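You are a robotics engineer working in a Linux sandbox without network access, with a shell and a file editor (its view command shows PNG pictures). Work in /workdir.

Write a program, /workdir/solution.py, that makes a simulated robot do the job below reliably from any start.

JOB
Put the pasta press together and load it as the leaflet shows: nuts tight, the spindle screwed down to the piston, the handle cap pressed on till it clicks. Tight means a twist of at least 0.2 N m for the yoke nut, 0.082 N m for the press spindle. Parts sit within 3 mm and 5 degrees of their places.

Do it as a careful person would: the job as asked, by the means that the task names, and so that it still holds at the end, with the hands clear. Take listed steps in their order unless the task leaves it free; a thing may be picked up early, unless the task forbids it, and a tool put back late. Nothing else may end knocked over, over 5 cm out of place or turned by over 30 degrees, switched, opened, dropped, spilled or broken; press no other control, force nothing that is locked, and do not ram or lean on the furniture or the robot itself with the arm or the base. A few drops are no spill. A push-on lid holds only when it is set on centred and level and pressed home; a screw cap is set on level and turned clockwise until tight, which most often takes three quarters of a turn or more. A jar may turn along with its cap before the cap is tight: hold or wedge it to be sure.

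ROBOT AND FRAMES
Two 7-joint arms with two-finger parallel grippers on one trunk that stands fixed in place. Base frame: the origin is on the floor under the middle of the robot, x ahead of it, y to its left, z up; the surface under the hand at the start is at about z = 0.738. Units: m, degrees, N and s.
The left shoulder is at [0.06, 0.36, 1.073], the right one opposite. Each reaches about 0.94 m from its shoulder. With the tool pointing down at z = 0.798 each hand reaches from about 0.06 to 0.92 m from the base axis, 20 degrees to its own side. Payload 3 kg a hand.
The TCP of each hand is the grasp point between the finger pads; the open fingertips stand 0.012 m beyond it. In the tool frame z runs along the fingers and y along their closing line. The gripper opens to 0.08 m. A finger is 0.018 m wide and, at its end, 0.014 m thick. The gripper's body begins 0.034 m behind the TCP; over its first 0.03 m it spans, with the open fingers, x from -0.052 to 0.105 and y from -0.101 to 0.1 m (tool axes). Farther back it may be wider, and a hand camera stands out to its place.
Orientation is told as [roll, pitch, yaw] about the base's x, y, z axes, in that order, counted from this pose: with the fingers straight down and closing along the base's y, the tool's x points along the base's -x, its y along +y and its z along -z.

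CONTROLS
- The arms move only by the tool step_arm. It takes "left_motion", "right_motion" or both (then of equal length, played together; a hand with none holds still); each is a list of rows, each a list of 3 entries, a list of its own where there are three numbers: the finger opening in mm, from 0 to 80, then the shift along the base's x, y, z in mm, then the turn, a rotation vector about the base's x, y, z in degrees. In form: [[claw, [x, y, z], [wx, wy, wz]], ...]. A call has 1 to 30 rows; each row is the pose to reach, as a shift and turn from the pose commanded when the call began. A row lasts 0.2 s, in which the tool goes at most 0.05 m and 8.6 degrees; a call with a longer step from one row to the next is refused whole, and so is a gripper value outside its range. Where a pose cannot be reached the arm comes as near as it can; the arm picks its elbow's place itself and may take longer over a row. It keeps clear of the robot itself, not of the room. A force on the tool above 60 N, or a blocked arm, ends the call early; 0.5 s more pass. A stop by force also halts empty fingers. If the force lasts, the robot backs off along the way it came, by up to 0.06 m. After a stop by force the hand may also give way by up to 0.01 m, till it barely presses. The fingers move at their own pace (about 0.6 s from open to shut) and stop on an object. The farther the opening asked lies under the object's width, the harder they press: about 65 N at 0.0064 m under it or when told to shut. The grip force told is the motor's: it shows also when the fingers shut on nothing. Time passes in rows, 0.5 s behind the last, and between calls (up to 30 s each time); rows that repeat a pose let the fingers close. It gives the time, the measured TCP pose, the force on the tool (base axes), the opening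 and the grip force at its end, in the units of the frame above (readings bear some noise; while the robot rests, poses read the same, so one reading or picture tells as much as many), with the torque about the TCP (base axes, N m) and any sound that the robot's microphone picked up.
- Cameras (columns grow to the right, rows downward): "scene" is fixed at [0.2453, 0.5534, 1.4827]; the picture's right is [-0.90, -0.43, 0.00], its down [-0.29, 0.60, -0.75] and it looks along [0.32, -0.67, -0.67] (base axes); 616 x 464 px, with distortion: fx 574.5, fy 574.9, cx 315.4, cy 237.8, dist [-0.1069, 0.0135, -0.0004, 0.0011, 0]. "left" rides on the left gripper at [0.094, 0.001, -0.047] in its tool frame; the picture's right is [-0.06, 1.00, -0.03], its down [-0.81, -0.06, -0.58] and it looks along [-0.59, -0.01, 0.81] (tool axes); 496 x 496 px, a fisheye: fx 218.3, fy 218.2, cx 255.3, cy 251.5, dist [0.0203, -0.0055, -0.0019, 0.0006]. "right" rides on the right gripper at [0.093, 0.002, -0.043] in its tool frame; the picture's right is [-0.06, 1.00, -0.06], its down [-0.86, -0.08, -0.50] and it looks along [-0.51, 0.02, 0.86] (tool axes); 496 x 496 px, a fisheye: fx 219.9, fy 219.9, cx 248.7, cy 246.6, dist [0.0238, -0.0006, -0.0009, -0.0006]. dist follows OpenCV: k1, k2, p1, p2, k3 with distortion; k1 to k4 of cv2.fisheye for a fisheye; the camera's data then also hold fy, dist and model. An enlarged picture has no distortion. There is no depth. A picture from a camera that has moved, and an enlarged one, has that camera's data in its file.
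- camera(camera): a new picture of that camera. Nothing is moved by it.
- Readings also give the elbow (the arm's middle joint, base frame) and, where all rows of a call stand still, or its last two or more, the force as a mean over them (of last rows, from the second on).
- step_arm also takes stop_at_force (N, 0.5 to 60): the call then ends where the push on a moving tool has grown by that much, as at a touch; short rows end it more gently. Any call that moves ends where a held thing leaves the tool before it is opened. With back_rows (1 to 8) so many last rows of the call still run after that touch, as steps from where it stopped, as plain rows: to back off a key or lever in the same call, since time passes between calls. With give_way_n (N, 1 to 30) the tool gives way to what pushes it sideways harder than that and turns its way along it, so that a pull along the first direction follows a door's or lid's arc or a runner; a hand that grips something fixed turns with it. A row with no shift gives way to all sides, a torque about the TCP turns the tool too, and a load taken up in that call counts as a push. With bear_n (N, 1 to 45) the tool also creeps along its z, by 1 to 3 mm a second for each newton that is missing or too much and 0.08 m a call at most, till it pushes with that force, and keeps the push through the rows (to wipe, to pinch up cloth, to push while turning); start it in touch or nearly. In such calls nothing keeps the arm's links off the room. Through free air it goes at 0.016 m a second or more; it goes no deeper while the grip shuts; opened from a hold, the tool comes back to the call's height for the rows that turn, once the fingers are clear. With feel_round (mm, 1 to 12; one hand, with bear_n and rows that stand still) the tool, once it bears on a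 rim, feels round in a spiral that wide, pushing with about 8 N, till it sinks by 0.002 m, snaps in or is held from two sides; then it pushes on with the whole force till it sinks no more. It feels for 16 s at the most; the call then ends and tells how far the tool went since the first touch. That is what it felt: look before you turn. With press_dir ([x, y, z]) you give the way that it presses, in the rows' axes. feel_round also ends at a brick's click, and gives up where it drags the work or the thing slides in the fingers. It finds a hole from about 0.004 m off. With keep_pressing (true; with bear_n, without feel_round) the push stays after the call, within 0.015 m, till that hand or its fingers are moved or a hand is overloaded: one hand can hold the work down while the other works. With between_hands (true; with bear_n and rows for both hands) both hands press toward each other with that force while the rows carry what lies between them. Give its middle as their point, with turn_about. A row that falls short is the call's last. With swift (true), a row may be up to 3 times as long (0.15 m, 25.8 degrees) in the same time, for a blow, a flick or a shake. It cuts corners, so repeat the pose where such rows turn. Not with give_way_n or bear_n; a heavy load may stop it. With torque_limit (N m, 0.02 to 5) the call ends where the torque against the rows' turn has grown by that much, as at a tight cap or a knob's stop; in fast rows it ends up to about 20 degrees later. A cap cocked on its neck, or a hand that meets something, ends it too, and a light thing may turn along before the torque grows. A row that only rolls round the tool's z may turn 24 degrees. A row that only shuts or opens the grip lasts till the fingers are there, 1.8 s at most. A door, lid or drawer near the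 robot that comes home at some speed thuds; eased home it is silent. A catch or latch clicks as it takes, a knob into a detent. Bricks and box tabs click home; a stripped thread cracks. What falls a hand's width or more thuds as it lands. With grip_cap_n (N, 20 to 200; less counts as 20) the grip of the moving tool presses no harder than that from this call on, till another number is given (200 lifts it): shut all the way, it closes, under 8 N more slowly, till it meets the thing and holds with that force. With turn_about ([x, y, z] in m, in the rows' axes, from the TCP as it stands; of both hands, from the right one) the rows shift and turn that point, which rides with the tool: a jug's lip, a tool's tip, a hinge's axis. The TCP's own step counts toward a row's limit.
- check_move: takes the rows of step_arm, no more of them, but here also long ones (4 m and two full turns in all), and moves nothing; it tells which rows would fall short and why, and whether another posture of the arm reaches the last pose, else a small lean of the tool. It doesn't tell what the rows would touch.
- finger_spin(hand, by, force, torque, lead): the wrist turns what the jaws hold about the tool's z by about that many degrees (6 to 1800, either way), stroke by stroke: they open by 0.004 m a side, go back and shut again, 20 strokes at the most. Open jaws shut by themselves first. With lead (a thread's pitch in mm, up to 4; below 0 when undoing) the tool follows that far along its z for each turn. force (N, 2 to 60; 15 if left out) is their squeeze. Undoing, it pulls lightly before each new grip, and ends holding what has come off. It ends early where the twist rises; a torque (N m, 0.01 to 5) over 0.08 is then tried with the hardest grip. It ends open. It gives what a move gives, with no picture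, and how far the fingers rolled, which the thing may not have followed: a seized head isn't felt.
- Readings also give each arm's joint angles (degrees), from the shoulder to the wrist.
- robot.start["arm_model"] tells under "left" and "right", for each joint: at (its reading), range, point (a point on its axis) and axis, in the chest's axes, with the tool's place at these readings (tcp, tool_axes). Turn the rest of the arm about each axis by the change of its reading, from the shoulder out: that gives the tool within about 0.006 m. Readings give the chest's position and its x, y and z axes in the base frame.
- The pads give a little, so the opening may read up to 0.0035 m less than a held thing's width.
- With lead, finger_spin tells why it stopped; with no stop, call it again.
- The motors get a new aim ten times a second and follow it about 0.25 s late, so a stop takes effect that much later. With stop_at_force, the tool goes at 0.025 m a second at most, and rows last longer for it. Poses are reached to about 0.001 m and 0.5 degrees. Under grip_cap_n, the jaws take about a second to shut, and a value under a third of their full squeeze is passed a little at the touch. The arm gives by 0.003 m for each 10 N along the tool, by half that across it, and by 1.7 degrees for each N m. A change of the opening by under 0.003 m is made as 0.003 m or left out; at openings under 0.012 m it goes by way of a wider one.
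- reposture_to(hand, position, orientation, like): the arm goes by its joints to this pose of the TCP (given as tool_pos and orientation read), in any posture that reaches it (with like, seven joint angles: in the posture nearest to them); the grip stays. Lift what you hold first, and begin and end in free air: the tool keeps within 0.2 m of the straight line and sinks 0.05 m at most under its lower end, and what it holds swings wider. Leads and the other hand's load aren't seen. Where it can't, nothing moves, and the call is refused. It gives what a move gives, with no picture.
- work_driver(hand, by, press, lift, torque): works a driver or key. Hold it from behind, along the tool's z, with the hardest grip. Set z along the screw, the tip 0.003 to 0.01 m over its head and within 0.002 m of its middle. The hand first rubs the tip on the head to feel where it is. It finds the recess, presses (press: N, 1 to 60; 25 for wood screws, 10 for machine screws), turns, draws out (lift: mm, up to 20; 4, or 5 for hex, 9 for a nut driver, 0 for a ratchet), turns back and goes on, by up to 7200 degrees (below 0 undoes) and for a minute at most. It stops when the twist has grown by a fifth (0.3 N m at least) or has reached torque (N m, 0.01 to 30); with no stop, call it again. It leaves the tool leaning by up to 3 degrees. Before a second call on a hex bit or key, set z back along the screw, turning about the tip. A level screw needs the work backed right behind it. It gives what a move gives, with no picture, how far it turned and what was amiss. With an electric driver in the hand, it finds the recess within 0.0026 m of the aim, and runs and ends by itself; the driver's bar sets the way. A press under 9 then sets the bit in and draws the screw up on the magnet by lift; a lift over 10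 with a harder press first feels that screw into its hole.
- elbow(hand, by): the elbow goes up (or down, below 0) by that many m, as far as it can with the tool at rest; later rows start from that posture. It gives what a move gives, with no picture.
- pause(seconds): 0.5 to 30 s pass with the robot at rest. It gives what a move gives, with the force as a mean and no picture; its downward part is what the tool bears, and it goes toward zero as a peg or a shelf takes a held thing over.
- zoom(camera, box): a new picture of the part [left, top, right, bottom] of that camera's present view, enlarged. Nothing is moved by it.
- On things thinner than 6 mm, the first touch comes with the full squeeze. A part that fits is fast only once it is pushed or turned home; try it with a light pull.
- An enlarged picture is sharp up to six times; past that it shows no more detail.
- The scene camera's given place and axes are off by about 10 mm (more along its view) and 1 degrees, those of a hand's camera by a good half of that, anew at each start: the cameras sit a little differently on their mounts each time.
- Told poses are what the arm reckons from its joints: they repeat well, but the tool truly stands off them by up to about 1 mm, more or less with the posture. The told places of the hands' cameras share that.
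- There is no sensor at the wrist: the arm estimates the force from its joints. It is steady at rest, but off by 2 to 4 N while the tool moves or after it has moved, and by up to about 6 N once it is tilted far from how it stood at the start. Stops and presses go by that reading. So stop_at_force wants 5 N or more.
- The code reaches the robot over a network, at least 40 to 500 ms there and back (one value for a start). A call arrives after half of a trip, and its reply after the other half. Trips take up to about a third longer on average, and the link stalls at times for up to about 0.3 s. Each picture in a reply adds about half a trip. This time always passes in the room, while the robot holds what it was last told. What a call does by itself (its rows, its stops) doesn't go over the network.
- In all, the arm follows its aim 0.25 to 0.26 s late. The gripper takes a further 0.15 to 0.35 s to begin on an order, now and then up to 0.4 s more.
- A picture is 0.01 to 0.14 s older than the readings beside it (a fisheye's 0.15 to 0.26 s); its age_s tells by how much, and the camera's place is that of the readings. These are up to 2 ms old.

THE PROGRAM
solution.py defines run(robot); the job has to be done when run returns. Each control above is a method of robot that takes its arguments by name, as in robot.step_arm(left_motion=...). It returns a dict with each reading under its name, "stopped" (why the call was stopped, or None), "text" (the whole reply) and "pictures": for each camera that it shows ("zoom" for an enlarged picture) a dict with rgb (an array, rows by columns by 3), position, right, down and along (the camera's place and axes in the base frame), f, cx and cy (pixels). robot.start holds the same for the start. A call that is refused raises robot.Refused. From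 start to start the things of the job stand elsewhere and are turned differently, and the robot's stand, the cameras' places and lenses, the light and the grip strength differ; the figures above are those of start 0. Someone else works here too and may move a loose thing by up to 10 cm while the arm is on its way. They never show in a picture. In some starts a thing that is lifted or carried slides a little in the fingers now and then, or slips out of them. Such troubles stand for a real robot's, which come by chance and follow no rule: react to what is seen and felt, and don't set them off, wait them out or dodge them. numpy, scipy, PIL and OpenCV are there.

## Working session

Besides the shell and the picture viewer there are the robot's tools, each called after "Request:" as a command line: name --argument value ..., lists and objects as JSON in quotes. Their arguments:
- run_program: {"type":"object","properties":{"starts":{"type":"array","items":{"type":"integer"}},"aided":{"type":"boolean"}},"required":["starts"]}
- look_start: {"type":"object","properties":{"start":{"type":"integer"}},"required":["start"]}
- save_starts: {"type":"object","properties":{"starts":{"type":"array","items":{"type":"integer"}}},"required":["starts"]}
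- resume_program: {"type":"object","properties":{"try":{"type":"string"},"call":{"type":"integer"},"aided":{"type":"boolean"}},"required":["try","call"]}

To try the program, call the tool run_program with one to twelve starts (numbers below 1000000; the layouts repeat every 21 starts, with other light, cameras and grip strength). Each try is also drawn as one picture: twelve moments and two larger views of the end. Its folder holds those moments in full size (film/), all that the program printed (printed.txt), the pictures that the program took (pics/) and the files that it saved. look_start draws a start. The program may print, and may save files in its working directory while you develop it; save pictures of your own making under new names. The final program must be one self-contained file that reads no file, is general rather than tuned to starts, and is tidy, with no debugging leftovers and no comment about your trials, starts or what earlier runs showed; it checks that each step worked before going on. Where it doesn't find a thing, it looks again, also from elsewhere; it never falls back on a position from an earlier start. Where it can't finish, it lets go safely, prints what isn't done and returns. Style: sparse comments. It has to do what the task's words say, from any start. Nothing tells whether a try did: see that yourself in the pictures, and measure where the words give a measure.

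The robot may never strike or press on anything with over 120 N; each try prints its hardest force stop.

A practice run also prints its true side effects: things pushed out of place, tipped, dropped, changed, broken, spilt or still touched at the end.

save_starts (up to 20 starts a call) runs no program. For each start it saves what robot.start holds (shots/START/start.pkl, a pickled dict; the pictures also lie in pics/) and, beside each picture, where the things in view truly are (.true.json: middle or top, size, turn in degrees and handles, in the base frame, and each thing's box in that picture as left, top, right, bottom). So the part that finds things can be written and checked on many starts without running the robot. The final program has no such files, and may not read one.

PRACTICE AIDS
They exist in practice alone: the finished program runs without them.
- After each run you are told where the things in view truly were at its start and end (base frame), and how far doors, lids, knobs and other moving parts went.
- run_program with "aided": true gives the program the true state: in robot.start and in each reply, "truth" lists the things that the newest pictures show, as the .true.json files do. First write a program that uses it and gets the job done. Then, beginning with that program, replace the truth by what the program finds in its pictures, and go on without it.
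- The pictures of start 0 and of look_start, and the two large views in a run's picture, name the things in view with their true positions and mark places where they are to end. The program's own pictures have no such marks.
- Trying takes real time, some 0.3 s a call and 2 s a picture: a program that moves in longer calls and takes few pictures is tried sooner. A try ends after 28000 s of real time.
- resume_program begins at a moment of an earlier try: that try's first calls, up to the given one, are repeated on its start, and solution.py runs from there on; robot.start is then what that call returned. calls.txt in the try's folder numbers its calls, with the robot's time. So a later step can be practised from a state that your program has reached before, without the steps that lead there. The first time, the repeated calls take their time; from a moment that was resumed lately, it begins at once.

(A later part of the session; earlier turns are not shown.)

```bash
cd /workdir && cat src/a_base.py src/b_arm.py
```

```text
"""Assembles and loads the pasta press, guided by the two hand cameras and by touch."""
import contextlib
import copy
import functools
import heapq
import itertools
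from collections import Counter, defaultdict, namedtuple

import cv2
import numpy as np
from scipy import ndimage
from scipy.optimize import least_squares
from scipy.spatial.transform import Rotation

MM = 0.001
UP = np.array([0.0, 0.0, 1.0])
FINGERS_DOWN = np.diag([-1.0, 1.0, -1.0])


class Trouble(Exception):
    """A step did not work out."""


class Blocked(Trouble):
    """An arm did not get where it was sent."""


def first(items):
    return items[0]


def unit(v):
    return v / np.maximum(np.linalg.norm(v, axis=-1, keepdims=True), 1e-12)


def turn(rotvec):
    return Rotation.from_rotvec(np.asarray(rotvec, float), degrees=True).as_matrix()


def turn_of(matrix):
    return Rotation.from_matrix(matrix).as_rotvec(degrees=True)


def yawed(angle):
    return turn([0, 0, angle])


def heading(v):
    return float(np.degrees(np.arctan2(v[1], v[0])))


def wrap(angle, period=360.0):
    return (angle + period / 2) % period - period / 2


def at_height(p, z):
    return np.array([p[0], p[1], z])


def apart(p, q):
    return float(np.hypot(p[0] - q[0], p[1] - q[1]))


# ---------------------------------------------------------------- pictures

class View:
    """A picture of a hand camera; mount corrects the told camera pose (shift, turn)."""

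    def __init__(self, picture, mount):
        self.rgb = np.ascontiguousarray(picture['rgb'])
        self.told_pos = np.array(picture['position'], float)
        u, _, vt = np.linalg.svd(np.column_stack([picture[k] for k in ('right', 'down', 'along')]))
        self.told_axes = u @ vt
        self.focal = np.array([picture['f'], picture.get('fy') or picture['f']], float)
        self.centre = np.array([picture['cx'], picture['cy']], float) - 0.5
        self.fisheye = picture.get('model') == 'fisheye'
        if self.fisheye:
            self.lens = np.r_[np.asarray(picture['dist'], float)[::-1], 1.0]
        self.slopes = {}
        self.remount(mount)

    def remount(self, mount):
        self.pos = self.told_pos + self.told_axes @ mount[:3]
        self.axes = self.told_axes @ turn(mount[3:])

    def project(self, points):
        p = (points - self.pos) @ self.axes
        if self.fisheye:
            r = np.maximum(np.hypot(p[..., 0], p[..., 1]), 1e-9)
            angle = np.minimum(np.arctan2(r, p[..., 2]), 1.5)
            gain = angle * np.polyval(self.lens, angle ** 2) / r
        else:
            gain = 1 / np.maximum(p[..., 2], 1e-4)
        return p[..., :2] * gain[..., None] * self.focal + self.centre

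    def sees(self, points, past_fingers=True):
        """Whether points lie in the picture and clear of the hand's own outline."""
        px = self.project(points)
        size = np.array(self.rgb.shape[1::-1])
        inside = np.all((px > 2) & (px < size - 3), axis=-1)
        if self.fisheye:
            inside &= np.linalg.norm(px - self.centre, axis=-1) < 0.485 * size[0]
        p = (points - self.pos) @ self.axes
        inside &= p[..., 1] < 0.9 * p[..., 2]
        if past_fingers:
            inside &= (p[..., 1] < 0.25 * p[..., 2]) | (np.abs(p[..., 0]) < 0.28 * p[..., 2])
        return inside

    def sample(self, image, px):
        px = np.asarray(px, np.float32)
        return cv2.remap(image, px[..., 0], px[..., 1], cv2.INTER_LINEAR, borderMode=cv2.BORDER_REPLICATE)

    def gradient(self, sigma, glint):
        """Colour contrast across columns and across rows, without bright streaks narrower than glint."""
        if (sigma, glint) not in self.slopes:
            image = cv2.morphologyEx(self.rgb, cv2.MORPH_OPEN, cv2.getStructuringElement(cv2.MORPH_ELLIPSE, (glint, glint)))
            image = blur(np.log(image.astype(np.float32) + 20), sigma)
            gain = 2.5 * np.hypot(sigma, 0.9) / 8
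            self.slopes = dict(list(self.slopes.items())[-3:])
            self.slopes[sigma, glint] = [cv2.Sobel(image, cv2.CV_32F, dx, 1 - dx, scale=gain) for dx in (1, 0)]
        return self.slopes[sigma, glint]


class Grid:
    """Level raster; rows run along x, columns along y."""

    def __init__(self, low, high, step):
        self.low, self.step = np.array(low[:2], float), step
        self.shape = tuple(np.ceil((np.array(high[:2]) - self.low) / step).astype(int))

    def points(self, z):
        return self.place(np.moveaxis(np.indices(self.shape), 0, -1), z)

    def place(self, cells, z):
        xy = self.low + np.asarray(cells) * self.step
        return np.concatenate([xy, np.broadcast_to(z, xy.shape[:-1])[..., None]], axis=-1)

    def cell(self, points):
        cells = np.rint((np.asarray(points)[..., :2] - self.low) / self.step).astype(int)
        cells = np.clip(cells, 0, np.array(self.shape) - 1)
        return cells[..., 0], cells[..., 1]


def blur(image, sigma):
    return cv2.GaussianBlur(image, (0, 0), sigma)


def peak_offset(before, peak, after):
    return np.clip(0.5 * (before - after) / np.minimum(before - 2 * peak + after, -1e-9), -1, 1)


# ---------------------------------------------------------------- camera calibration

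def table_matches(views, height, step, reach):
    """Pairs of table points that two views show with the same grain."""
    middle = np.mean([v.pos for v in views], axis=0)
    grid = Grid(middle - [0.27, 0.36, 0], middle + [0.33, 0.36, 0], step)
    points = grid.points(height)
    half, span = 11, int(np.ceil(reach / step))
    wide = half + span
    maps = []
    for view in views:
        grey = np.log(view.sample(view.rgb, view.project(points)).mean(axis=2, dtype=np.float32) + 10)
        grain = blur(grey, 0.9) - blur(grey, 4)
        plain = view.sees(points) & (unit(view.pos - points)[..., 2] > 0.6)
        if reach < 20 * MM:
            plain &= np.abs(grain) < 0.2
        maps.append((np.clip(grain, -0.06, 0.06), ndimage.minimum_filter(plain, 2 * half + 1)))
    matches = []
    for a, b in itertools.combinations(range(len(views)), 2):
        both = maps[a][1] & maps[b][1]
        cells = []
        for i, j in itertools.product(*(range(wide, n - wide, 2 * half) for n in grid.shape)):
            if not both[i, j]:
                continue
            score = cv2.matchTemplate(maps[b][0][i - wide:i + wide + 1, j - wide:j + wide + 1],
                                      maps[a][0][i - half:i + half + 1, j - half:j + half + 1],
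                                      cv2.TM_CCOEFF_NORMED)
            _, best, _, (v, u) = cv2.minMaxLoc(score)
            if best > 0.7 and 0 < u < 2 * span and 0 < v < 2 * span:
                cells.append([i, j, i + u - span + peak_offset(*score[u - 1:u + 2, v]),
                              j + v - span + peak_offset(*score[u, v - 1:v + 2])])
        if cells:
            cells = np.array(cells)
            rays = [(grid.place(c, height) - views[k].pos) @ views[k].axes
                    for k, c in ((a, cells[:, :2]), (b, cells[:, 2:]))]
            matches.append((a, b, *rays))
    return matches


def calibrate(views, height):
    """The camera's mount and the table's height at which all views agree on the table's grain."""
    def on_table(view, rays, z):
        d = rays @ view.axes.T
        return view.pos[:2] + d[:, :2] * ((z - view.pos[2]) / d[:, 2:])

    def apply(x):
        mount = np.r_[x[:3] * MM, x[3:6] / 10]
        for view in views:
            view.remount(mount)
        return mount, height + x[6] * MM

    def misfit(x, matches):
        _, z = apply(x)
        gaps = [on_table(views[a], p, z) - on_table(views[b], q, z) for a, b, p, q in matches]
        nearer = np.mean([v.told_pos[2] - height for v in views]) / np.mean([v.pos[2] - z for v in views])
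        return np.r_[np.concatenate(gaps).ravel() * nearer / MM, x / 30]

    x = np.zeros(7)
    for step, reach, scale in ((3, 48, 2.0), (2, 10, 0.7), (1.3, 4, 0.4)):
        matches = table_matches(views, apply(x)[1], step * MM, reach * MM)
        if sum(len(m[2]) for m in matches) < 40:
            raise Trouble('the hand camera sees too little of the table')
        for soft in (4 * scale, scale):
            x = least_squares(misfit, x, loss='cauchy', f_scale=soft, args=(matches,), xtol=1e-4).x
    return apply(x)


# ---------------------------------------------------------------- arms

def attitude(yaw, lean=(0, 0, 0)):
    """Tool axes: fingers down, turned by yaw, then leant by a level rotation vector."""
    return turn(lean) @ yawed(yaw) @ FINGERS_DOWN


def lean_of(axes):
    axis = np.cross(-UP, axes[:, 2])
    return unit(axis) * np.degrees(np.arctan2(np.linalg.norm(axis), -axes[2, 2]))


def yaw_of(axes):
    return heading(-(turn(-lean_of(axes)) @ axes)[:, 0])


def stacked(rows):
    return [np.array(stack) for stack in zip(*rows)]


def rows_between(start, goal, spin, stride, upright):
    """Rows of position and axes that yaw by spin on the way; upright lets the lean yaw along."""
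    yaws = yaw_of(start[1]), yaw_of(start[1]) + spin
    leans = [yawed(-yaw * upright) @ lean_of(axes) for yaw, (_, axes) in zip(yaws, (start, goal))]
    angle = np.hypot(spin, 1.3 * np.linalg.norm(leans[1] - leans[0]))
    count = max(1, int(np.ceil(max(np.linalg.norm(goal[0] - start[0]) / stride, angle / 7.5))))
    pace = np.r_[0.3, 0.7, np.ones(count - 2), 0.7, 0.3] if count > 1 and stride > 5 * MM else np.ones(count)
    rows = []
    for share in np.cumsum(pace) / count:
        pos, yaw, lean = (a + (b - a) * share for a, b in ((start[0], goal[0]), yaws, leans))
        rows.append((pos, attitude(yaw, yawed(yaw * upright) @ lean)))
    return rows


class Arm:
    """One arm with its gripper and camera; pos and axes follow the commanded pose."""

    def __init__(self, robot, readings, side):
        self.robot, self.readings, self.side = robot, readings, side
        self.sign = 1 if side == 'left' else -1
        self.model = {k: np.array(v, float) for k, v in robot.start['arm_model'][side].items()}
        self.shoulder = self.model['point'][0] + readings['chest position']
        self.pos, self.axes = self.measured()
        self.settled, self.resting = 1, True
        self.claw = 80 * MM
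        self.mount = np.zeros(6)
        self.lens = View(robot.start['pictures'][side], self.mount)
        self.bracket = (self.lens.told_pos - self.pos) @ self.axes, self.axes.T @ self.lens.told_axes

    def read(self, name):
        return np.array(self.readings[f'{self.side}_{name}'], float)

    def measured(self):
        spin = Rotation.from_euler('xyz', self.read('orientation'), degrees=True).as_matrix()
        return self.read('tool_pos'), spin @ FINGERS_DOWN

    def call(self, control, **arguments):
        reply = getattr(self.robot, control)(**arguments)
        self.readings.update({k: v for k, v in reply.items() if k != 'pictures'})
        self.readings['sounds'] += str(reply.get('heard') or '')
        return reply

    def trust_readings(self, share=1.0):
        pos, axes = self.measured()
        pos = pos - self.give()
        self.pos = self.pos + share * (pos - self.pos)
        self.axes = turn(share * turn_of(axes @ self.axes.T)) @ self.axes
        if share == 1.0:
            self.settled = 1

    def give(self):
        force = self.read('contact_force')
        if np.linalg.norm(force) < 4:
            return np.zeros(3)
        return 0.15 * MM * (force + self.axes[:, 2] * (force @ self.axes[:, 2]))

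    def play(self, poses, free=True, **options):
        """Runs (position, axes) rows; free tells that the hand ends up touching nothing."""
        rows = [[self.claw / MM, ((p - self.pos) / MM).tolist(), turn_of(a @ self.axes.T).tolist()] for p, a in poses]
        reply = self.call('step_arm', **{f'{self.side}_motion': rows}, **options)
        self.pos, self.axes = poses[-1]
        self.resting = False
        astray = np.linalg.norm(self.measured()[0] - self.give() - self.pos) > 3 * MM
        if reply['stopped'] or astray or {'bear_n', 'give_way_n'} & set(options):
            self.trust_readings()
        elif free:
            self.settled = min(self.settled + 1, 6)
            self.trust_readings(1 / self.settled)
        return reply['stopped']

    def path(self, start, goal, stride=45 * MM, upright=False):
        """Rows from one pose to another, turning the way round that the wrist allows."""
        spin = wrap(yaw_of(goal[1]) - yaw_of(start[1]))
        ways = []
        for angle in (spin, spin - np.copysign(360, spin)):
            rows = rows_between(start, goal, angle, stride, upright)
            ways.append((wrist_angles(self, *stacked(rows))[0].max() + 5 * len(ways), rows))
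            if ways[0][0] < 165:
                break
        return min(ways, key=first)[1]

    def move(self, pos, axes=None, stride=45 * MM, rest=0, **options):
        rows = self.path((self.pos, self.axes), (np.array(pos, float), self.axes if axes is None else axes), stride)
        return self.follow(rows + rows[-1:] * rest, **options)

    def follow(self, rows, **options):
        """Runs any number of rows, and tells why they were stopped, if they were."""
        while rows:
            batch, rows = rows[:22], rows[22:]
            stopped = self.play(self.path((self.pos, self.axes), batch[0])[:-1] + batch, **options)
            pos, axes = batch[-1]
            if stopped or np.linalg.norm(pos - self.pos) > 30 * MM or np.linalg.norm(turn_of(axes @ self.axes.T)) > 12:
                return stopped or 'the arm fell short'
        return None

    def pose_at(self, joints):
        pos, axes = self.model['tcp'], np.eye(3)
        for point, axis, angle in list(zip(self.model['point'], self.model['axis'], joints - self.model['at']))[::-1]:
            spin = turn(axis * angle)
            pos, axes = point + spin @ (pos - point), spin @ axes
        return pos, axes

    def reposture(self, pos, axes, joints):
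        orientation = Rotation.from_matrix(axes @ FINGERS_DOWN).as_euler('xyz', degrees=True)
        with contextlib.suppress(self.robot.Refused):
            self.call('reposture_to', hand=self.side, position=pos.tolist(), orientation=orientation.tolist(),
                      like=joints.tolist())
            self.pos, self.axes, self.settled, self.resting = pos, axes, 3, False

    def raise_elbow(self):
        """Brings the elbow straight up, as the clearances are reckoned, with the tool nearly at rest."""
        def misfit(joints, swivel):
            pos, axes = self.pose_at(joints)
            return np.r_[(pos - here[0]) / MM, 5 * turn_of(axes @ here[1].T), joints[2] - swivel]

        joints = self.read('joint angles')
        here = self.pose_at(joints)
        for swivel in np.linspace(joints[2], 0, int((abs(joints[2]) + 45) / 25))[1:]:
            joints = least_squares(misfit, joints, args=(swivel,)).x
            self.reposture(self.pos, self.axes, joints)

    def untwist(self):
        """Takes a forearm that has rolled over back to its plain posture."""
        joints = self.read('joint angles')
        if abs(joints[4]) > 120:
            self.reposture(at_height(self.pos, max(self.pos[2], self.shoulder[2])), attitude(heading(self.pos - self.shoulder)),
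                           np.r_[joints[:2], 0, joints[3], 0, 75, 0])

    def set_claw(self, opening, rows=1, **options):
        self.claw = float(np.clip(opening, 0, 80 * MM))
        self.play([(self.pos, self.axes)] * rows, free=False, **options)
        return float(self.read('opening'))

    def squeeze(self):
        """The grip force as a mean of several readings."""
        forces = []
        for _ in range(3):
            self.call('pause', seconds=0.5)
            forces.append(self.read('grip_force'))
        return float(np.mean(forces))

    def pinch_softly(self, width):
        """Feels for an opening that just holds a soft thing; a long closing stroke would crush it."""
        wide = self.claw
        for attempt in range(8):
            ready = width + (0.2 - 0.3 * min(attempt, 5)) * MM
            self.set_claw(wide)
            opening = self.set_claw(min(self.set_claw(ready, rows=2), ready) - 2 * MM)
            if self.squeeze() > 1.3 - 0.06 * attempt:
                break
        self.claw = min(self.claw, opening + MM)
        return opening

    def nudge(self, step):
        return self.move(self.pos + step, stride=2 * MM, rest=2, free=False)

    def press(self, depth, limit, till_click=False):
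        """Presses down by depth, or as far as the limit of force allows, and takes the force off again."""
        start, asked = self.measured()[0], np.zeros(3)
        for _ in range(30):
            short, force = depth - (start - self.measured()[0])[2], self.read('contact_force')
            if short < 0.4 * MM or force[2] > limit or (till_click and self.clicked()):
                break
            step = at_height(0.15 * MM * force * (np.abs(force) > 2), -min(short, (5 if force[2] < limit - 12 else 2) * MM))
            asked += step
            if self.nudge(step):
                break
        slack = self.measured()[0] - start - asked
        if self.read('contact_force')[2] > 3:
            self.move(self.pos + slack, stride=4 * MM, rest=3, free=False)
        self.trust_readings()

    def clicked(self):
        return any(sound in self.readings['sounds'] for sound in ('snap', 'click'))

    def spin(self, angle, lead, torque):
        """Turns what lies between the fingers, and tells whether the twist rose to the torque."""
        reply = self.call('finger_spin', hand=self.side, by=angle, force=25, lead=lead, torque=torque)
        self.claw, self.resting = float(self.read('opening')), False
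        self.trust_readings()
        return 'torque asked' in str(reply['stopped'])

    def camera_at(self, pos, axes):
        self.lens.told_pos, self.lens.told_axes = pos + axes @ self.bracket[0], axes @ self.bracket[1]
        self.lens.remount(self.mount)
        return self.lens

    def come_to_rest(self):
        for _ in range(4):
            if self.resting:
                break
            pos, axes = self.measured()
            self.call('pause', seconds=0.5)
            self.resting = (np.linalg.norm(self.measured()[0] - pos) < 0.2 * MM
                            and np.linalg.norm(turn_of(self.measured()[1] @ axes.T)) < 0.12)

    def enlarge(self, low, high):
        self.come_to_rest()
        box = np.r_[np.maximum(low, 0), np.minimum(high, self.lens.rgb.shape[1::-1])]
        reply = self.call('zoom', camera=self.side, box=[int(round(v)) for v in box])
        return View(reply['pictures']['zoom'], self.mount)

    def overview(self):
        """A wide picture of what lies under and ahead of the hand."""
        lens = self.camera_at(*self.measured())
        middle = lens.project(lens.pos + lens.axes[:, 2] - UP)
        middle[1] = max(middle[1], lens.centre[1] - 0.3 * lens.focal[1])
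        return self.enlarge(middle - 0.6 * lens.focal, middle + 0.6 * lens.focal)

    def zoom(self, centre, radius):
        """An enlarged picture of a ball round a point."""
        lens = self.camera_at(*self.measured())
        sight = unit(centre - lens.pos)
        across = unit(np.cross(lens.axes[:, 1], sight))
        px = lens.project(centre + radius * np.array([across, -across, np.cross(sight, across), np.cross(across, sight)]))
        middle = np.clip((px.min(axis=0) + px.max(axis=0)) / 2, 30, np.array(lens.rgb.shape[1::-1]) - 30)
        half = np.clip(np.ptp(px, axis=0) / 2, 28, 130)
        return self.enlarge(middle - half, middle + half)
```

```bash
cd /workdir && cat src/c_shapes.py src/d_find.py
```

```text
# ---------------------------------------------------------------- shapes (mm, before scaling)

def ring(radius, z, x=0):
    """Edge samples as rows of point and tangent."""
    a = np.linspace(0, 2 * np.pi, int(np.clip(3 * radius, 12, 56)), endpoint=False)
    return np.column_stack([x + radius * np.cos(a), radius * np.sin(a), 0 * a + z, -np.sin(a), np.cos(a), 0 * a])


def line(start, end, step=4):
    start, end = np.array(start, float), np.array(end, float)
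    count = max(5, int(np.linalg.norm(end - start) / step))
    points = start + (np.arange(count)[:, None] + 0.5) / count * (end - start)
    return np.column_stack([points, np.tile(unit(end - start), (count, 1))])


def frame(length, width, z, x=0, step=4):
    corners = [(x + a * length / 2, b * width / 2, z) for a, b in ((1, 1), (-1, 1), (-1, -1), (1, -1))]
    return np.vstack([line(corners[k - 1], corners[k], step) for k in range(4)])


def uprights(width, low, high):
    return np.vstack([line((a, b, low), (a, b, high), 2) for a in (-width / 2, width / 2) for b in (-width / 2, width / 2)])


class Solid:
    """A box, or a cylinder along one of the axes."""

    def __init__(self, low, high, axis=None):
        self.middle, self.half = np.add(high, low) / 2, np.subtract(high, low) / 2
        self.axis = axis
        self.across = [k for k in range(3) if k != axis]

    def blocks(self, eye, points):
        origin, ray = eye - self.middle, points - eye + 1e-9
        half = self.half - 0.3
        ends = np.stack([(-half - origin) / ray, (half - origin) / ray])
        enter, leave = ends.min(axis=0).max(axis=-1), ends.max(axis=0).min(axis=-1)
        if self.axis is not None:
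            o, d = origin[self.across], ray[..., self.across]
            square = (d * d).sum(axis=-1)
            nearest = -(d @ o) / square
            inside = nearest ** 2 - (o @ o - half[self.across[0]] ** 2) / square
            spread = np.sign(inside) * np.sqrt(np.abs(inside))
            enter, leave = np.maximum(enter, nearest - spread), np.minimum(leave, nearest + spread)
        return np.maximum(enter, 0) < np.minimum(leave, 1)

    def distance(self, points, beneath):
        """How far points are from the solid and, if beneath, from the space under it."""
        offset = points - self.middle
        above = np.maximum((offset[..., 2] if beneath else np.abs(offset[..., 2])) - self.half[2], 0)
        if self.axis == 2:
            return np.hypot(np.maximum(np.hypot(offset[..., 0], offset[..., 1]) - self.half[0], 0), above)
        x, y = (np.maximum(np.abs(offset[..., k]) - self.half[k], 0) for k in (0, 1))
        return np.sqrt(x * x + y * y + above * above)

    def flanks(self, eye):
        """The two lines along which a cylinder's side meets the background."""
        if self.axis is None or self.half[self.axis] < 2:
            return []
        along, radius = np.eye(3)[self.axis], self.half[self.across[0]]
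        toward = (eye - self.middle) * (1 - along)
        cosine = radius / max(np.linalg.norm(toward), 1e-9)
        if cosine > 0.6:
            return []
        toward, extent = unit(toward), along * self.half
        feet = [self.middle + radius * (cosine * toward + side * np.sqrt(1 - cosine ** 2) * np.cross(along, toward))
                for side in (1, -1)]
        return [line(p - extent, p + extent, 3) for p in feet]


def drum(radius, low, high, x=0):
    return Solid((x - radius, -radius, low), (x + radius, radius, high), 2)


def bar(radius, start, end, z):
    return Solid((start, -radius, z - radius), (end, radius, z + radius), 0)


def block(length, width, low, high, x=0):
    return Solid((x - length / 2, -width / 2, low), (x + length / 2, width / 2, high))


class Shape:
    def __init__(self, solids, edges):
        self.solids, self.edges = solids, np.vstack(edges)
        self.height = max(s.middle[2] + s.half[2] for s in solids)
        self.radius = max(abs(s.middle[0]) + s.half[0] for s in solids)
        self.breadth = max(s.half[1] for s in solids)
        self.long = self.radius > self.breadth
        flanks = [s.middle + s.half * (x, y, 0) for s in solids if s.axis == 0 for x in (-1, 0, 1) for y in (-1, 1)]
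        belts = [ring(s.half[0], s.middle[2] + z * s.half[2], s.middle[0])[::4, :3]
                 for s in solids if s.axis == 2 and s.half[2] > 30 for z in (-0.5, 0, 0.5)]
        self.rim = np.vstack([self.edges[::3, :3], *flanks, *belts])


ROD_X, DECK, ROD_TOP, BOARD = 60, 80, 244, 11.5
SHAPES = {
    'stand': Shape([block(159, 79, 68, DECK - 0.4), block(12, 64, 8, 68, -72), block(12, 64, 8, 68, 72),
                    block(43, 99, 0, 7.6, -88), block(43, 99, 0, 7.6, 88),
                    drum(4, DECK, ROD_TOP - 2, -ROD_X), drum(4, DECK, ROD_TOP - 2, ROD_X)],
                   [frame(159, 79, DECK - 0.4), ring(25.2, DECK), frame(43, 99, 7.6, -88, 6), frame(43, 99, 7.6, 88, 6),
                    ring(3, ROD_TOP, -ROD_X), ring(3, ROD_TOP, ROD_X)]),
    'rods': Shape([drum(4, 220, ROD_TOP - 2, x) for x in (-ROD_X, ROD_X)], [ring(3, ROD_TOP, x) for x in (-ROD_X, ROD_X)]),
    'board': Shape([block(170, 60, 0, BOARD), drum(4, BOARD, 41, -60), drum(4, BOARD, 41), drum(12, BOARD, 41, 60)], [frame(170, 60, BOARD)]),
    'die': Shape([drum(24, 0, 15), drum(23, 15, 16)], [ring(23, 16), ring(24, 15), ring(24, 0.5)]),
    'barrel': Shape([drum(29, 0, 16), drum(25, 20, 100)], [ring(25, 100), ring(21, 99), ring(29, 16), ring(29, 0)]),
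    'dough': Shape([drum(19, 3, 67), drum(16, 67, 70)], [ring(19, 67), ring(16, 70), ring(19, 3)]),
    'piston': Shape([drum(20.5, 1.5, 36.5), drum(19, 36.5, 38)], [ring(20.5, 36.5), ring(20.5, 1.5)]),
    'pillar': Shape([drum(9, 0, 132)], [ring(9, 132), ring(5.5, 132), ring(9, 0)]),
    'yoke': Shape([block(155.4, 35.4, 0, 15.8), drum(15, 16, 26)],
                  [frame(155.4, 35.4, 15.7), frame(155.4, 35.4, 0.3), ring(15, 26), ring(9.5, 26),
                   ring(4.5, 16, -ROD_X), ring(4.5, 16, ROD_X)]),
    'nut': Shape([drum(14.8, 5, 16), drum(9, 0, 5)], [ring(14.7, 16), ring(4.6, 16), ring(14.8, 5), ring(9, 0), ring(4.6, 0)]),
    'spindle': Shape([drum(6, 0, 16), drum(7.7, 16, 80), drum(13.8, 80, 98), block(12, 12, 98, 113), drum(3, 114, 123)],
                     [ring(13.8, 98), ring(13.8, 80), ring(6, 0.5), ring(2.2, 123),
                      frame(12, 12, 113, step=2), frame(12, 12, 98, step=2), uprights(12, 98, 113)]),
    'handle': Shape([drum(16, 0, 16), bar(5, -30, -16, 8), bar(5, 16, 30, 8), bar(8, -79, -31, 8), bar(8, 31, 79, 8)],
                    [ring(16, 16), ring(16, 0), frame(15, 15, 16, step=2)]),
    'cap': Shape([drum(11, 0, 15), drum(7, 19, 20)], [ring(10.8, 15), ring(10.8, 0), ring(7, 20), ring(4.3, 0), ring(3.2, 0.2)]),
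}
SLANTS = {'spindle': 84.5, 'barrel': 92.7}


class Thing:
    """A shape somewhere in the room; pos is the middle of its foot."""

    def __init__(self, kind, scale, pos, axes=None):
        self.kind, self.shape, self.scale = kind, SHAPES[kind], scale
        self.pos, self.axes = np.array(pos, float), np.eye(3) if axes is None else axes
        self.score = 0.0

    def moved(self, pos, axes=None):
        return Thing(self.kind, self.scale, pos, self.axes if axes is None else axes)

    def tipped(self, spot, yaw, angle):
        """The thing resting on a spot, tipped by an angle."""
        axes = yawed(yaw) @ turn([0, angle, 0])
        height = self.shape.height if angle == 180 else -axes[2, 0] * self.shape.solids[0].half[0]
        return self.moved(spot + at_height(-axes[:, 2] * self.shape.height / 2, height) * self.scale, axes)

    def reverse(self):
        """Lets the other end count as the foot."""
        self.pos, self.axes = self.world([0, 0, self.shape.height]), self.axes * (1, -1, -1)

    def world(self, points):
        return self.pos + (np.asarray(points) * self.scale) @ self.axes.T

    def local(self, points):
        return (points - self.pos) @ self.axes / self.scale

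    @property
    def yaw(self):
        return wrap(heading(self.axes[:, 1]) - 90)

    @property
    def lying(self):
        return abs(self.axes[2, 2]) < 0.6

    @property
    def slant(self):
        """The angle from upright at which the thing rests."""
        return SLANTS.get(self.kind, 90) if self.lying else 0 if self.axes[2, 2] > 0 else 180

    @property
    def middle(self):
        return self.world([0, 0, self.shape.height / 2])

    @property
    def rim(self):
        """Points all round the thing."""
        return self.world(self.shape.rim)

    @property
    def reach(self):
        return np.hypot(self.shape.radius, self.shape.height / 2) * self.scale

    def distance(self, points, beneath=True):
        points = self.local(points)
        return self.scale * np.min([s.distance(points, beneath and not self.slant) for s in self.shape.solids], axis=0)

    def hides(self, eye, points):
        eye, points = self.local(eye), self.local(points)
        return np.any([s.blocks(eye, points) for s in self.shape.solids], axis=0)

    def edges_from(self, eye):
        """Points and tangents of the edges that face an eye."""
        edges = np.vstack([self.shape.edges] + [f for s in self.shape.solids for f in s.flanks(self.local(eye))])
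        edges = edges[~self.hides(eye, self.world(edges[:, :3]))]
        return self.world(edges[:, :3]), edges[:, 3:] @ self.axes.T

    def outline(self, view, others=()):
        points, tangents = self.edges_from(view.pos)
        shown = view.sees(points, past_fingers=False)
        for thing in others:
            shown &= ~thing.hides(view.pos, points)
        return points[shown], tangents[shown]


# ---------------------------------------------------------------- fitting shapes to edges

def shift(direction, spread=30.0):
    """A way in which a fit may move a thing: shift, turn and growth per mm, and the expected mm."""
    return np.r_[np.asarray(direction) * MM, 0, 0, 0, 0, spread]


def swing(axis, lever, spread=30.0):
    return np.r_[0, 0, 0, np.asarray(axis) / lever, 0, spread]


SLIDE = [shift([1, 0, 0]), shift([0, 1, 0])]
GROW = np.r_[0, 0, 0, 0, 0, 0, 1 / 150, 30.0]


def edge_evidence(thing, view, ways, pivot, reach, others):
    """Per outline point: how each way moves it across its edge, and the edges found beside it (mm)."""
    points, tangents = thing.outline(view, others)
    if len(points) < 6:
        return None
    sight = unit(points - view.pos)
    across = np.cross(tangents, sight)
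    weight, across = np.linalg.norm(across, axis=1), unit(across)
    px = view.project(points)
    per_mm = view.project(points + across * MM) - px
    along = unit(view.project(points + tangents * MM) - px)
    pixel = 1 / np.median(np.linalg.norm(per_mm, axis=1))
    offsets = np.linspace(-1, 1, 49) * (1.5 * reach + 2 * pixel)
    spacing = offsets[1] - offsets[0]
    sigma = round(2 * np.clip(max(0.2, spacing) / pixel, 0.9, 3)) / 2
    spots = px[:, None] + per_mm[:, None] * offsets[:, None]
    glint = 1 + 4 * round(1.2 / pixel) * bool(thing.lying and thing.kind == 'pillar')
    gx, gy = (view.sample(g, spots) for g in view.gradient(sigma, glint))
    ax, ay = along[:, 0, None, None], along[:, 1, None, None]
    step, skew = (np.linalg.norm(g, axis=2) / np.sqrt(3) for g in (gx * ay - gy * ax, gx * ax + gy * ay))
    before, here, after = step[:, :-2], step[:, 1:-1], step[:, 2:]
    strength = np.maximum(here - skew[:, 1:-1] - 0.01, 0) / (here + 0.06) * ((here >= before) & (here > after))
    found = offsets[1:-1] + spacing * peak_offset(before, here, after)
    lever = points - pivot
    rates = across @ ways[:, :3].T + np.cross(lever, across) @ ways[:, 3:6].T + np.outer((lever * across).sum(axis=1), ways[:, 6])
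    best = np.argsort(-strength, axis=1)[:, :5]
    return (rates / MM, np.take_along_axis(found, best, 1), np.take_along_axis(strength, best, 1),
            weight, np.full(len(points), max(0.25, 0.6 * pixel)))


def fit(thing, views, ways, reach, others=(), pivot=None):
    """The thing moved onto the edges within reach (mm) of it; its score is the share of outline found."""
    ways = np.array(ways)
    total = np.zeros(len(ways))
    stiffness = 4 / ways[:, 7] ** 2
    thing = thing.moved(thing.pos)
    for search, span in enumerate([r for r in (reach, reach / 3, reach / 9) if r > 1.2] + [1.0]):
        centre = pivot if pivot is not None else thing.middle if thing.lying else thing.pos
        evidence = [e for v in views if (e := edge_evidence(thing, v, ways, centre, span, others))]
        if not evidence:
            return thing
        rates, found, strength, weight, sharpness = (np.concatenate(e) for e in zip(*evidence))

        def support(x, width):
            return strength * np.exp(-0.5 * ((found - (rates @ x)[:, None]) / np.maximum(width, sharpness)[:, None]) ** 2)

        x = np.zeros(len(ways))
        if search == 0:
            wide = ways[:, 7] > span / 3
            ticks = np.linspace(-span, span, (9, 9, 9, 7, 5, 3, 3)[wide.sum()])
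            x = np.array(max(itertools.product(*(ticks if w else [0.0] for w in wide)),
                             key=lambda t: weight @ support(np.array(t), (ticks[1] - ticks[0]) / 2).max(axis=1)))
        for width in span * np.geomspace(0.3, 0.12, 8):
            pull = support(x, width)
            share = pull.sum(axis=1) + 1e-9
            trust = weight * share / (share + 0.1) * (0.25 / sharpness) ** 2
            x = np.linalg.solve((rates.T * trust) @ rates + np.diag(stiffness),
                                (rates.T * trust) @ ((pull * found).sum(axis=1) / share) - stiffness * total)
        total += x
        change = x @ ways
        spin = turn(np.degrees(change[3:6]))
        thing = Thing(thing.kind, thing.scale * (1 + change[6]),
                      centre + change[:3] + spin @ (thing.pos - centre), spin @ thing.axes)
    thing.score = float(weight @ support(x, 0.4).max(axis=1) / (weight.sum() + 5))
    return thing


# ---------------------------------------------------------------- finding things

def spots(radius, z):
    return ring(radius, z)[::max(1, int(radius / 4)), :3]


ON_BOARD = ('pillar', 'spindle')
ONE_WAY_UP = ('die', 'barrel', 'nut', 'spindle', 'cap')
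UPTURNED = ('yoke', 'nut', 'cap')
Look = namedtuple('Look', 'outline spots tint fit')
LOOKS = {
    'stand': Look([frame(159, 79, DECK, step=2), ring(25.2, DECK)], None, None, 0.4),
    'board': Look([frame(170, 60, BOARD, step=2)], None, None, 0.4),
    'die': Look([ring(23.5, 15.5)], spots(20.5, 16), (0.45, -0.45, -0.62), 0.5),
    'barrel': Look([ring(25, 100), ring(21, 100)], spots(25.5, 60), (0.16, -0.38, -0.5), 0.35),
    'dough': Look([ring(18.5, 68)], spots(9, 70), (0.23, -0.8, -0.3), 0.4),
    'piston': Look([ring(20, 37)], spots(10, 38), (0, 0, 0.17), 0.4),
    'pillar': Look([ring(9, 132), ring(5, 132)], np.vstack([spots(9.5, 50), spots(9.5, 100)]), (0, 0, -0.3), 0.33),
    'yoke': Look([frame(155.4, 35.4, 15.7, step=2)], frame(80, 24, 16, step=30)[:, :3], (0.8, 0, -0.75), 0.5),
    'nut': Look([ring(14.7, 16)], spots(10.5, 16), (0, 0.05, -1.05), 0.48),
    'spindle': Look([ring(13.8, 98)], spots(14.3, 89), (0, 0, -0.32), 0.24),
    'handle': Look([frame(48, 16, 8, -55, 2), frame(48, 16, 8, 55, 2)],
                   np.vstack([line((k * 38, 0, 16.3), (k * 74, 0, 16.3))[:, :3] for k in (-1, 1)]), (0.28, -0.3, -0.43), 0.38),
    'cap': Look([ring(11, 15)], spots(3, 20), (0, 0.05, -1.0), 0.48),
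}


def edge_field(views, grid, z, others=()):
    """The edge direction (as a doubled angle) on which the views agree at each cell of a level."""
    points = grid.points(z).astype(np.float32)
    field, seen = np.zeros((2, *grid.shape), np.float32), np.full(grid.shape, 0.7, np.float32)
    for view in views:
        level = blur(np.log(view.sample(view.rgb, view.project(points)).astype(np.float32) + 20), 0.8)
        gx, gy = (cv2.Sobel(level, cv2.CV_32F, 1 - k, k, scale=0.3) for k in (1, 0))
        xx, yy, xy = (np.einsum('ijk,ijk->ij', a, b) / 3 for a, b in ((gx, gx), (gy, gy), (gx, gy)))
        sparse = points[2::4, 2::4]
        sight = view.pos - sparse
        detail = view.sees(sparse) * np.clip(0.16 * sight[..., 2] / np.linalg.norm(sight, axis=-1) ** 3, 0, 1)
        for other in others:
            near = (detail > 0) & (np.linalg.norm(sparse - other.middle, axis=-1) < 1.3 * other.reach)
            detail[near] *= ~other.hides(view.pos, sparse[near])
        weight = cv2.resize(detail.astype(np.float32), grid.shape[::-1])
        field += np.stack([xx - yy, 2 * xy]) * (weight / (xx + yy + 0.006))
        seen += weight
    return field / seen


def candidates(kind, scale, foot, field, grid, count, slant=0):
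    """The places where the kind's level outline fits the edge field best."""
    edges, angles = np.vstack(LOOKS[kind].outline), range(0, 180, 3) if SHAPES[kind].long else [0]
    if slant:
        edges = np.hstack(Thing(kind, 1, np.zeros(3)).tipped(np.zeros(3), 0, slant).edges_from(1e4 * UP))
        edges, angles = edges[np.abs(edges[:, 5]) < 0.5], range(0, 360 if kind in ONE_WAY_UP else 180, 4)
    half = int(np.linalg.norm(edges[:, :2], axis=1).max() * scale / grid.step) + 4
    best, yaws = np.full(grid.shape, -1.0), np.zeros(grid.shape)
    for yaw in angles:
        cells = np.rint(edges[:, :3] @ yawed(yaw).T * scale / grid.step).astype(int) + half
        doubled = 2 * (np.arctan2(edges[:, 4], edges[:, 3]) + np.radians(yaw + 90))
        score = 0
        for layer, part in zip(field, (np.cos(doubled), np.sin(doubled))):
            stamp = np.zeros((2 * half + 1,) * 2, np.float32)
            np.add.at(stamp, (cells[:, 0], cells[:, 1]), part / len(edges))
            score = score + cv2.filter2D(layer, -1, blur(stamp, 1.1 if slant else 0.6), borderType=cv2.BORDER_CONSTANT)
        yaws[score > best] = yaw
        best = np.maximum(best, score)
    peaks = np.argwhere((best == ndimage.maximum_filter(best, int(16 * MM / grid.step))) & (best > 0.01))
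    found = []
    for i, j in sorted(peaks, key=lambda p: -best[p[0], p[1]])[:count]:
        found.append(Thing(kind, scale, np.zeros(3)).tipped(grid.place((i, j), foot), yaws[i, j], slant))
        found[-1].score = best[i, j]
    return found


def tint_of(thing, views, table, others=()):
    """Log red, blue and brightness of a thing against those of the table round it."""
    flank = [s.middle + (s.half + 0.3) * (-0.8, y, z) for s in thing.shape.solids for y in (-0.6, 0.6) for z in (-0.5, 0.5)]
    upright = thing.moved(thing.middle - np.linalg.norm(thing.middle - thing.pos) * UP, yawed(thing.yaw))
    thing, points = (thing, thing.world(flank)) if thing.lying else (upright, upright.world(LOOKS[thing.kind].spots))
    around = Grid(thing.pos - 0.1, thing.pos + 0.1, 0.01).points(table).reshape(-1, 3)
    tints = []
    for view in views:
        shown, bare = view.sees(points, past_fingers=False), view.sees(around)
        for other in (thing, *others):
            shown &= ~other.hides(view.pos, points)
        if shown.any() and bare.sum() > 20:
            own, ground = (np.log(view.sample(view.rgb, view.project(p)[None])[0] + 8.0)
                           @ np.array([[1, 0, 1 / 3], [-1, -1, 1 / 3], [0, 1, 1 / 3]]) for p in (points[shown], around[bare]))
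            ground = ground[ground[:, 2] + ground[:, 1] >= np.median(ground[:, 2] + ground[:, 1])]
            tints.append(own - np.median(ground, axis=0))
    return np.median(np.vstack(tints), axis=0) if tints else np.zeros(3)


def best_views(thing, views, others=(), count=8):
    showing = [v for v in views if v.sees(thing.middle) and not any(o.hides(v.pos, thing.middle) for o in others)]
    return sorted(showing, key=lambda v: np.linalg.norm(v.pos - thing.middle) / v.focal[0])[:count]


def level_ways(thing):
    """The ways in which a thing can move on a level surface so that it shows."""
    return SLIDE + [swing(UP, thing.reach / thing.scale)] * bool(thing.shape.long or thing.lying)


def likeness(thing, views, table, others):
    """About 1 for a fitted thing with the outline and the colour of its kind."""
    look = LOOKS[thing.kind]
    colourful = np.hypot(*look.tint[:2])
    spread = (0.07 + 0.2 * look.tint[0], 0.08 + 0.5 * colourful, 0.35)
    return thing.score / look.fit * np.exp(-0.15 * (((tint_of(thing, views, table, others) - look.tint) / spread) ** 2).sum())


def spot_stand(views, table):
    """Roughly where the largest red patch is."""
    grid = Grid((0.45, -0.5), (0.85, 0.6), 4 * MM)
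    points = grid.points(table + 0.07)
    votes, seen = 0, 0.3
    for view in views:
        rgb = view.sample(view.rgb, view.project(points)).astype(np.float32) + 5
        shown = view.sees(points, past_fingers=False)
        redness = np.log(rgb[..., 0] / rgb[..., 1])
        votes, seen = votes + shown * (redness > np.median(redness) + 0.45), seen + shown
    score = ndimage.uniform_filter(votes / seen, (22, 40))
    return grid.place(np.unravel_index(score.argmax(), score.shape), table)


def find_stand(views, near, table):
    grid = Grid(near - 0.25, near + 0.25, 2 * MM)
    field = edge_field(views, grid, table + 0.97 * DECK * MM)
    stand = max((candidates('stand', size * MM, table, field, grid, 1)[0] for size in np.arange(0.88, 1.07, 0.03)),
                key=lambda thing: thing.score)
    return fit(stand, best_views(stand, views, count=12), level_ways(stand) + [GROW], 3)


def around(stand):
    return Grid(stand.pos - [0.38, 0.52, 0], stand.pos + [0.3, 0.52, 0], 1.5 * MM)


def find_board(views, table, known):
    """The peg board under the pillars and the spindle, its socket toward the spindle."""
    near = np.mean([part.pos for part in known[1:]], axis=0)
    grid, scale = Grid(near - 0.15, near + 0.15, 1.5 * MM), known[0].scale
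    boards = candidates('board', scale, table, edge_field(views, grid, table + BOARD * scale, known), grid, 8)
    board = max(boards, key=lambda board: board.score - 3 * apart(board.pos, near))
    spindle = next(part for part in known if part.kind == 'spindle')
    return board.moved(board.pos, yawed(180 * (board.local(spindle.pos)[0] < 0)) @ board.axes)


def find_parts(kinds, views, grid, table, known):
    """As many parts of the listed kinds as the views show, apart from the known things."""
    scale, fields, scored = known[0].scale, {}, []
    for kind, foot in itertools.product(sorted(set(kinds)), (0, BOARD)):
        if foot and kind not in ON_BOARD:
            continue
        height = foot + LOOKS[kind].outline[0][0, 2]
        level = round(height / 4)
        if level not in fields:
            fields[level] = edge_field(views, grid, table + height * scale, known[:1])
        for thing in candidates(kind, scale, table + foot * scale, fields[level], grid, 12):
            showing = best_views(thing, views, known)
            thing = fit(thing, showing, level_ways(thing), 3, known)
            if len(showing) > 1:
                scored.append((likeness(thing, showing, table, known), thing))
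    wanted, found = list(kinds), []
    for score, thing in sorted(scored, key=lambda pair: -pair[0]):
        taken = any(o.distance(thing.pos + 9 * MM * UP, beneath=False) < 5 * MM for o in known + found if o.kind != 'board')
        if score > 0.5 and thing.kind in wanted and not taken:
            wanted.remove(thing.kind)
            thing.score = score
            found.append(thing)
    return found


def rated(thing, views, bench, reach, free=False):
    """The thing fitted, with its likeness as score; free lets it lie aslant on something."""
    ways = level_ways(thing) + [swing(thing.axes[:, 1], thing.reach / thing.scale, reach / 3), shift(UP, reach / 4)] * free
    thing = fit(thing, views, ways, reach, bench.things)
    thing.score = likeness(thing, views, bench.table, bench.things) * (len(views) > 1)
    return thing


def new_sights(part, views, earlier, grid, bench):
    """Things like the part that the earlier views do not show, each with the spot on which it rests."""
    scale, found = part.scale, []
    for base, foot in ((None, 0), (bench.board, BOARD), (bench.stand, DECK)):
        level = grid.points(bench.table + (foot + 6) * scale)
        free = bench.room(level, beneath=False, enough=5 * MM) > 4.5 * MM
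        if base:
            free &= base.distance(level) < part.reach
        for slant in {0, 0 if part.shape.long else SLANTS.get(part.kind, 90)} if free.any() else ():
            height = bench.table + (foot + (part.shape.radius if slant else LOOKS[part.kind].outline[0][0, 2])) * scale
            now, before = (edge_field(v, grid, height, [bench.stand]) for v in (views, earlier))
            old = ndimage.maximum_filter((now * before).sum(axis=0) / ((now ** 2).sum(axis=0) + 0.01), 3)
            for thing in candidates(part.kind, scale, bench.table + foot * scale, now * free * (old < 0.4), grid, 6, slant):
                spot = at_height(thing.middle, bench.table + foot * scale)
                if not base or base.distance(spot) < 0.3 * part.reach:
                    seen = rated(thing, best_views(thing, views, [bench.stand]), bench, 5)
                    log('  fallen?', part.kind, foot, slant, thing.middle * 1e3, thing.yaw, thing.score, seen.score)  # dev
                    found.append((seen.score * thing.score, seen, spot))
    chosen = []
    for _, thing, spot in sorted(found, key=first, reverse=True):
        if thing.score > 0.25 and all(np.linalg.norm(spot - other) > 10 * MM for _, other in chosen):
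            chosen.append((thing, spot))
    return chosen[:3]


def resting_pose(thing, spot, views, bench):
    """How the thing rests on a spot, by close views of it."""
    poses = [(0, 0)] + [(0, 180)] * (thing.kind in UPTURNED)
    poses += [(yaw, SLANTS.get(thing.kind, 90)) for yaw in range(0, 360, 30) if not thing.shape.long]
    raised = bool(spot[2] > bench.table + MM)
    fits = [rated(thing.tipped(spot, thing.yaw + yaw, slant), views, bench, 9, bool(slant) and (raised or thing.kind == 'yoke'))
            for yaw, slant in poses]
    log('  poses', [(*p, round(float(f.score), 2)) for p, f in sorted(zip(poses, fits), key=lambda q: -q[1].score)[:4]])  # dev
    return max(fits, key=lambda seen: seen.score)


def square_of(spindle, views):
    """The spindle, turned as its square drive shows."""
    turned = [spindle.moved(spindle.pos, spindle.axes @ yawed(yaw)) for yaw in range(0, 90, 5)]
    return max((fit(thing, views, [swing(thing.axes[:, 2], 8, 1)], 1) for thing in turned), key=lambda thing: thing.score)


def relief(views, grid, table):
    """Per cell the height at which the views agree on its pattern, else -1."""
    greys = [blur(np.log(v.rgb.mean(axis=2, dtype=np.float32) + 20), 1.0) for v in views]
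    best, heights = np.full(grid.shape, 0.35), np.full(grid.shape, -1.0)
    for height in np.arange(0, 0.27, 5 * MM):
        points = grid.points(table + height)
        total = power = count = 0
        for view, grey in zip(views, greys):
            level = view.sample(grey, view.project(points))
            slope = np.stack([cv2.Sobel(level, cv2.CV_32F, 1 - k, k, scale=0.3) for k in (0, 1)])
            shown = cv2.resize(view.sees(points[::4, ::4]).astype(np.float32), grid.shape[::-1]) > 0.9
            slope *= shown / np.sqrt((slope ** 2).sum(axis=0) + 0.006)
            total, power, count = total + slope, power + (slope ** 2).sum(axis=0), count + shown
        score = blur((total ** 2).sum(axis=0) - power, 1.2) / (
            blur(power * np.maximum(count - 1, 0), 1.2) + 0.1 * count * (count - 1) + 4)
        heights[score > best] = height
        best = np.maximum(best, score)
    for low in (0.1, 0.05):
        patches, _ = ndimage.label(heights > low)
        heights[(patches > 0) & (np.bincount(patches.ravel())[patches] < 40)] = -1
    return heights
```

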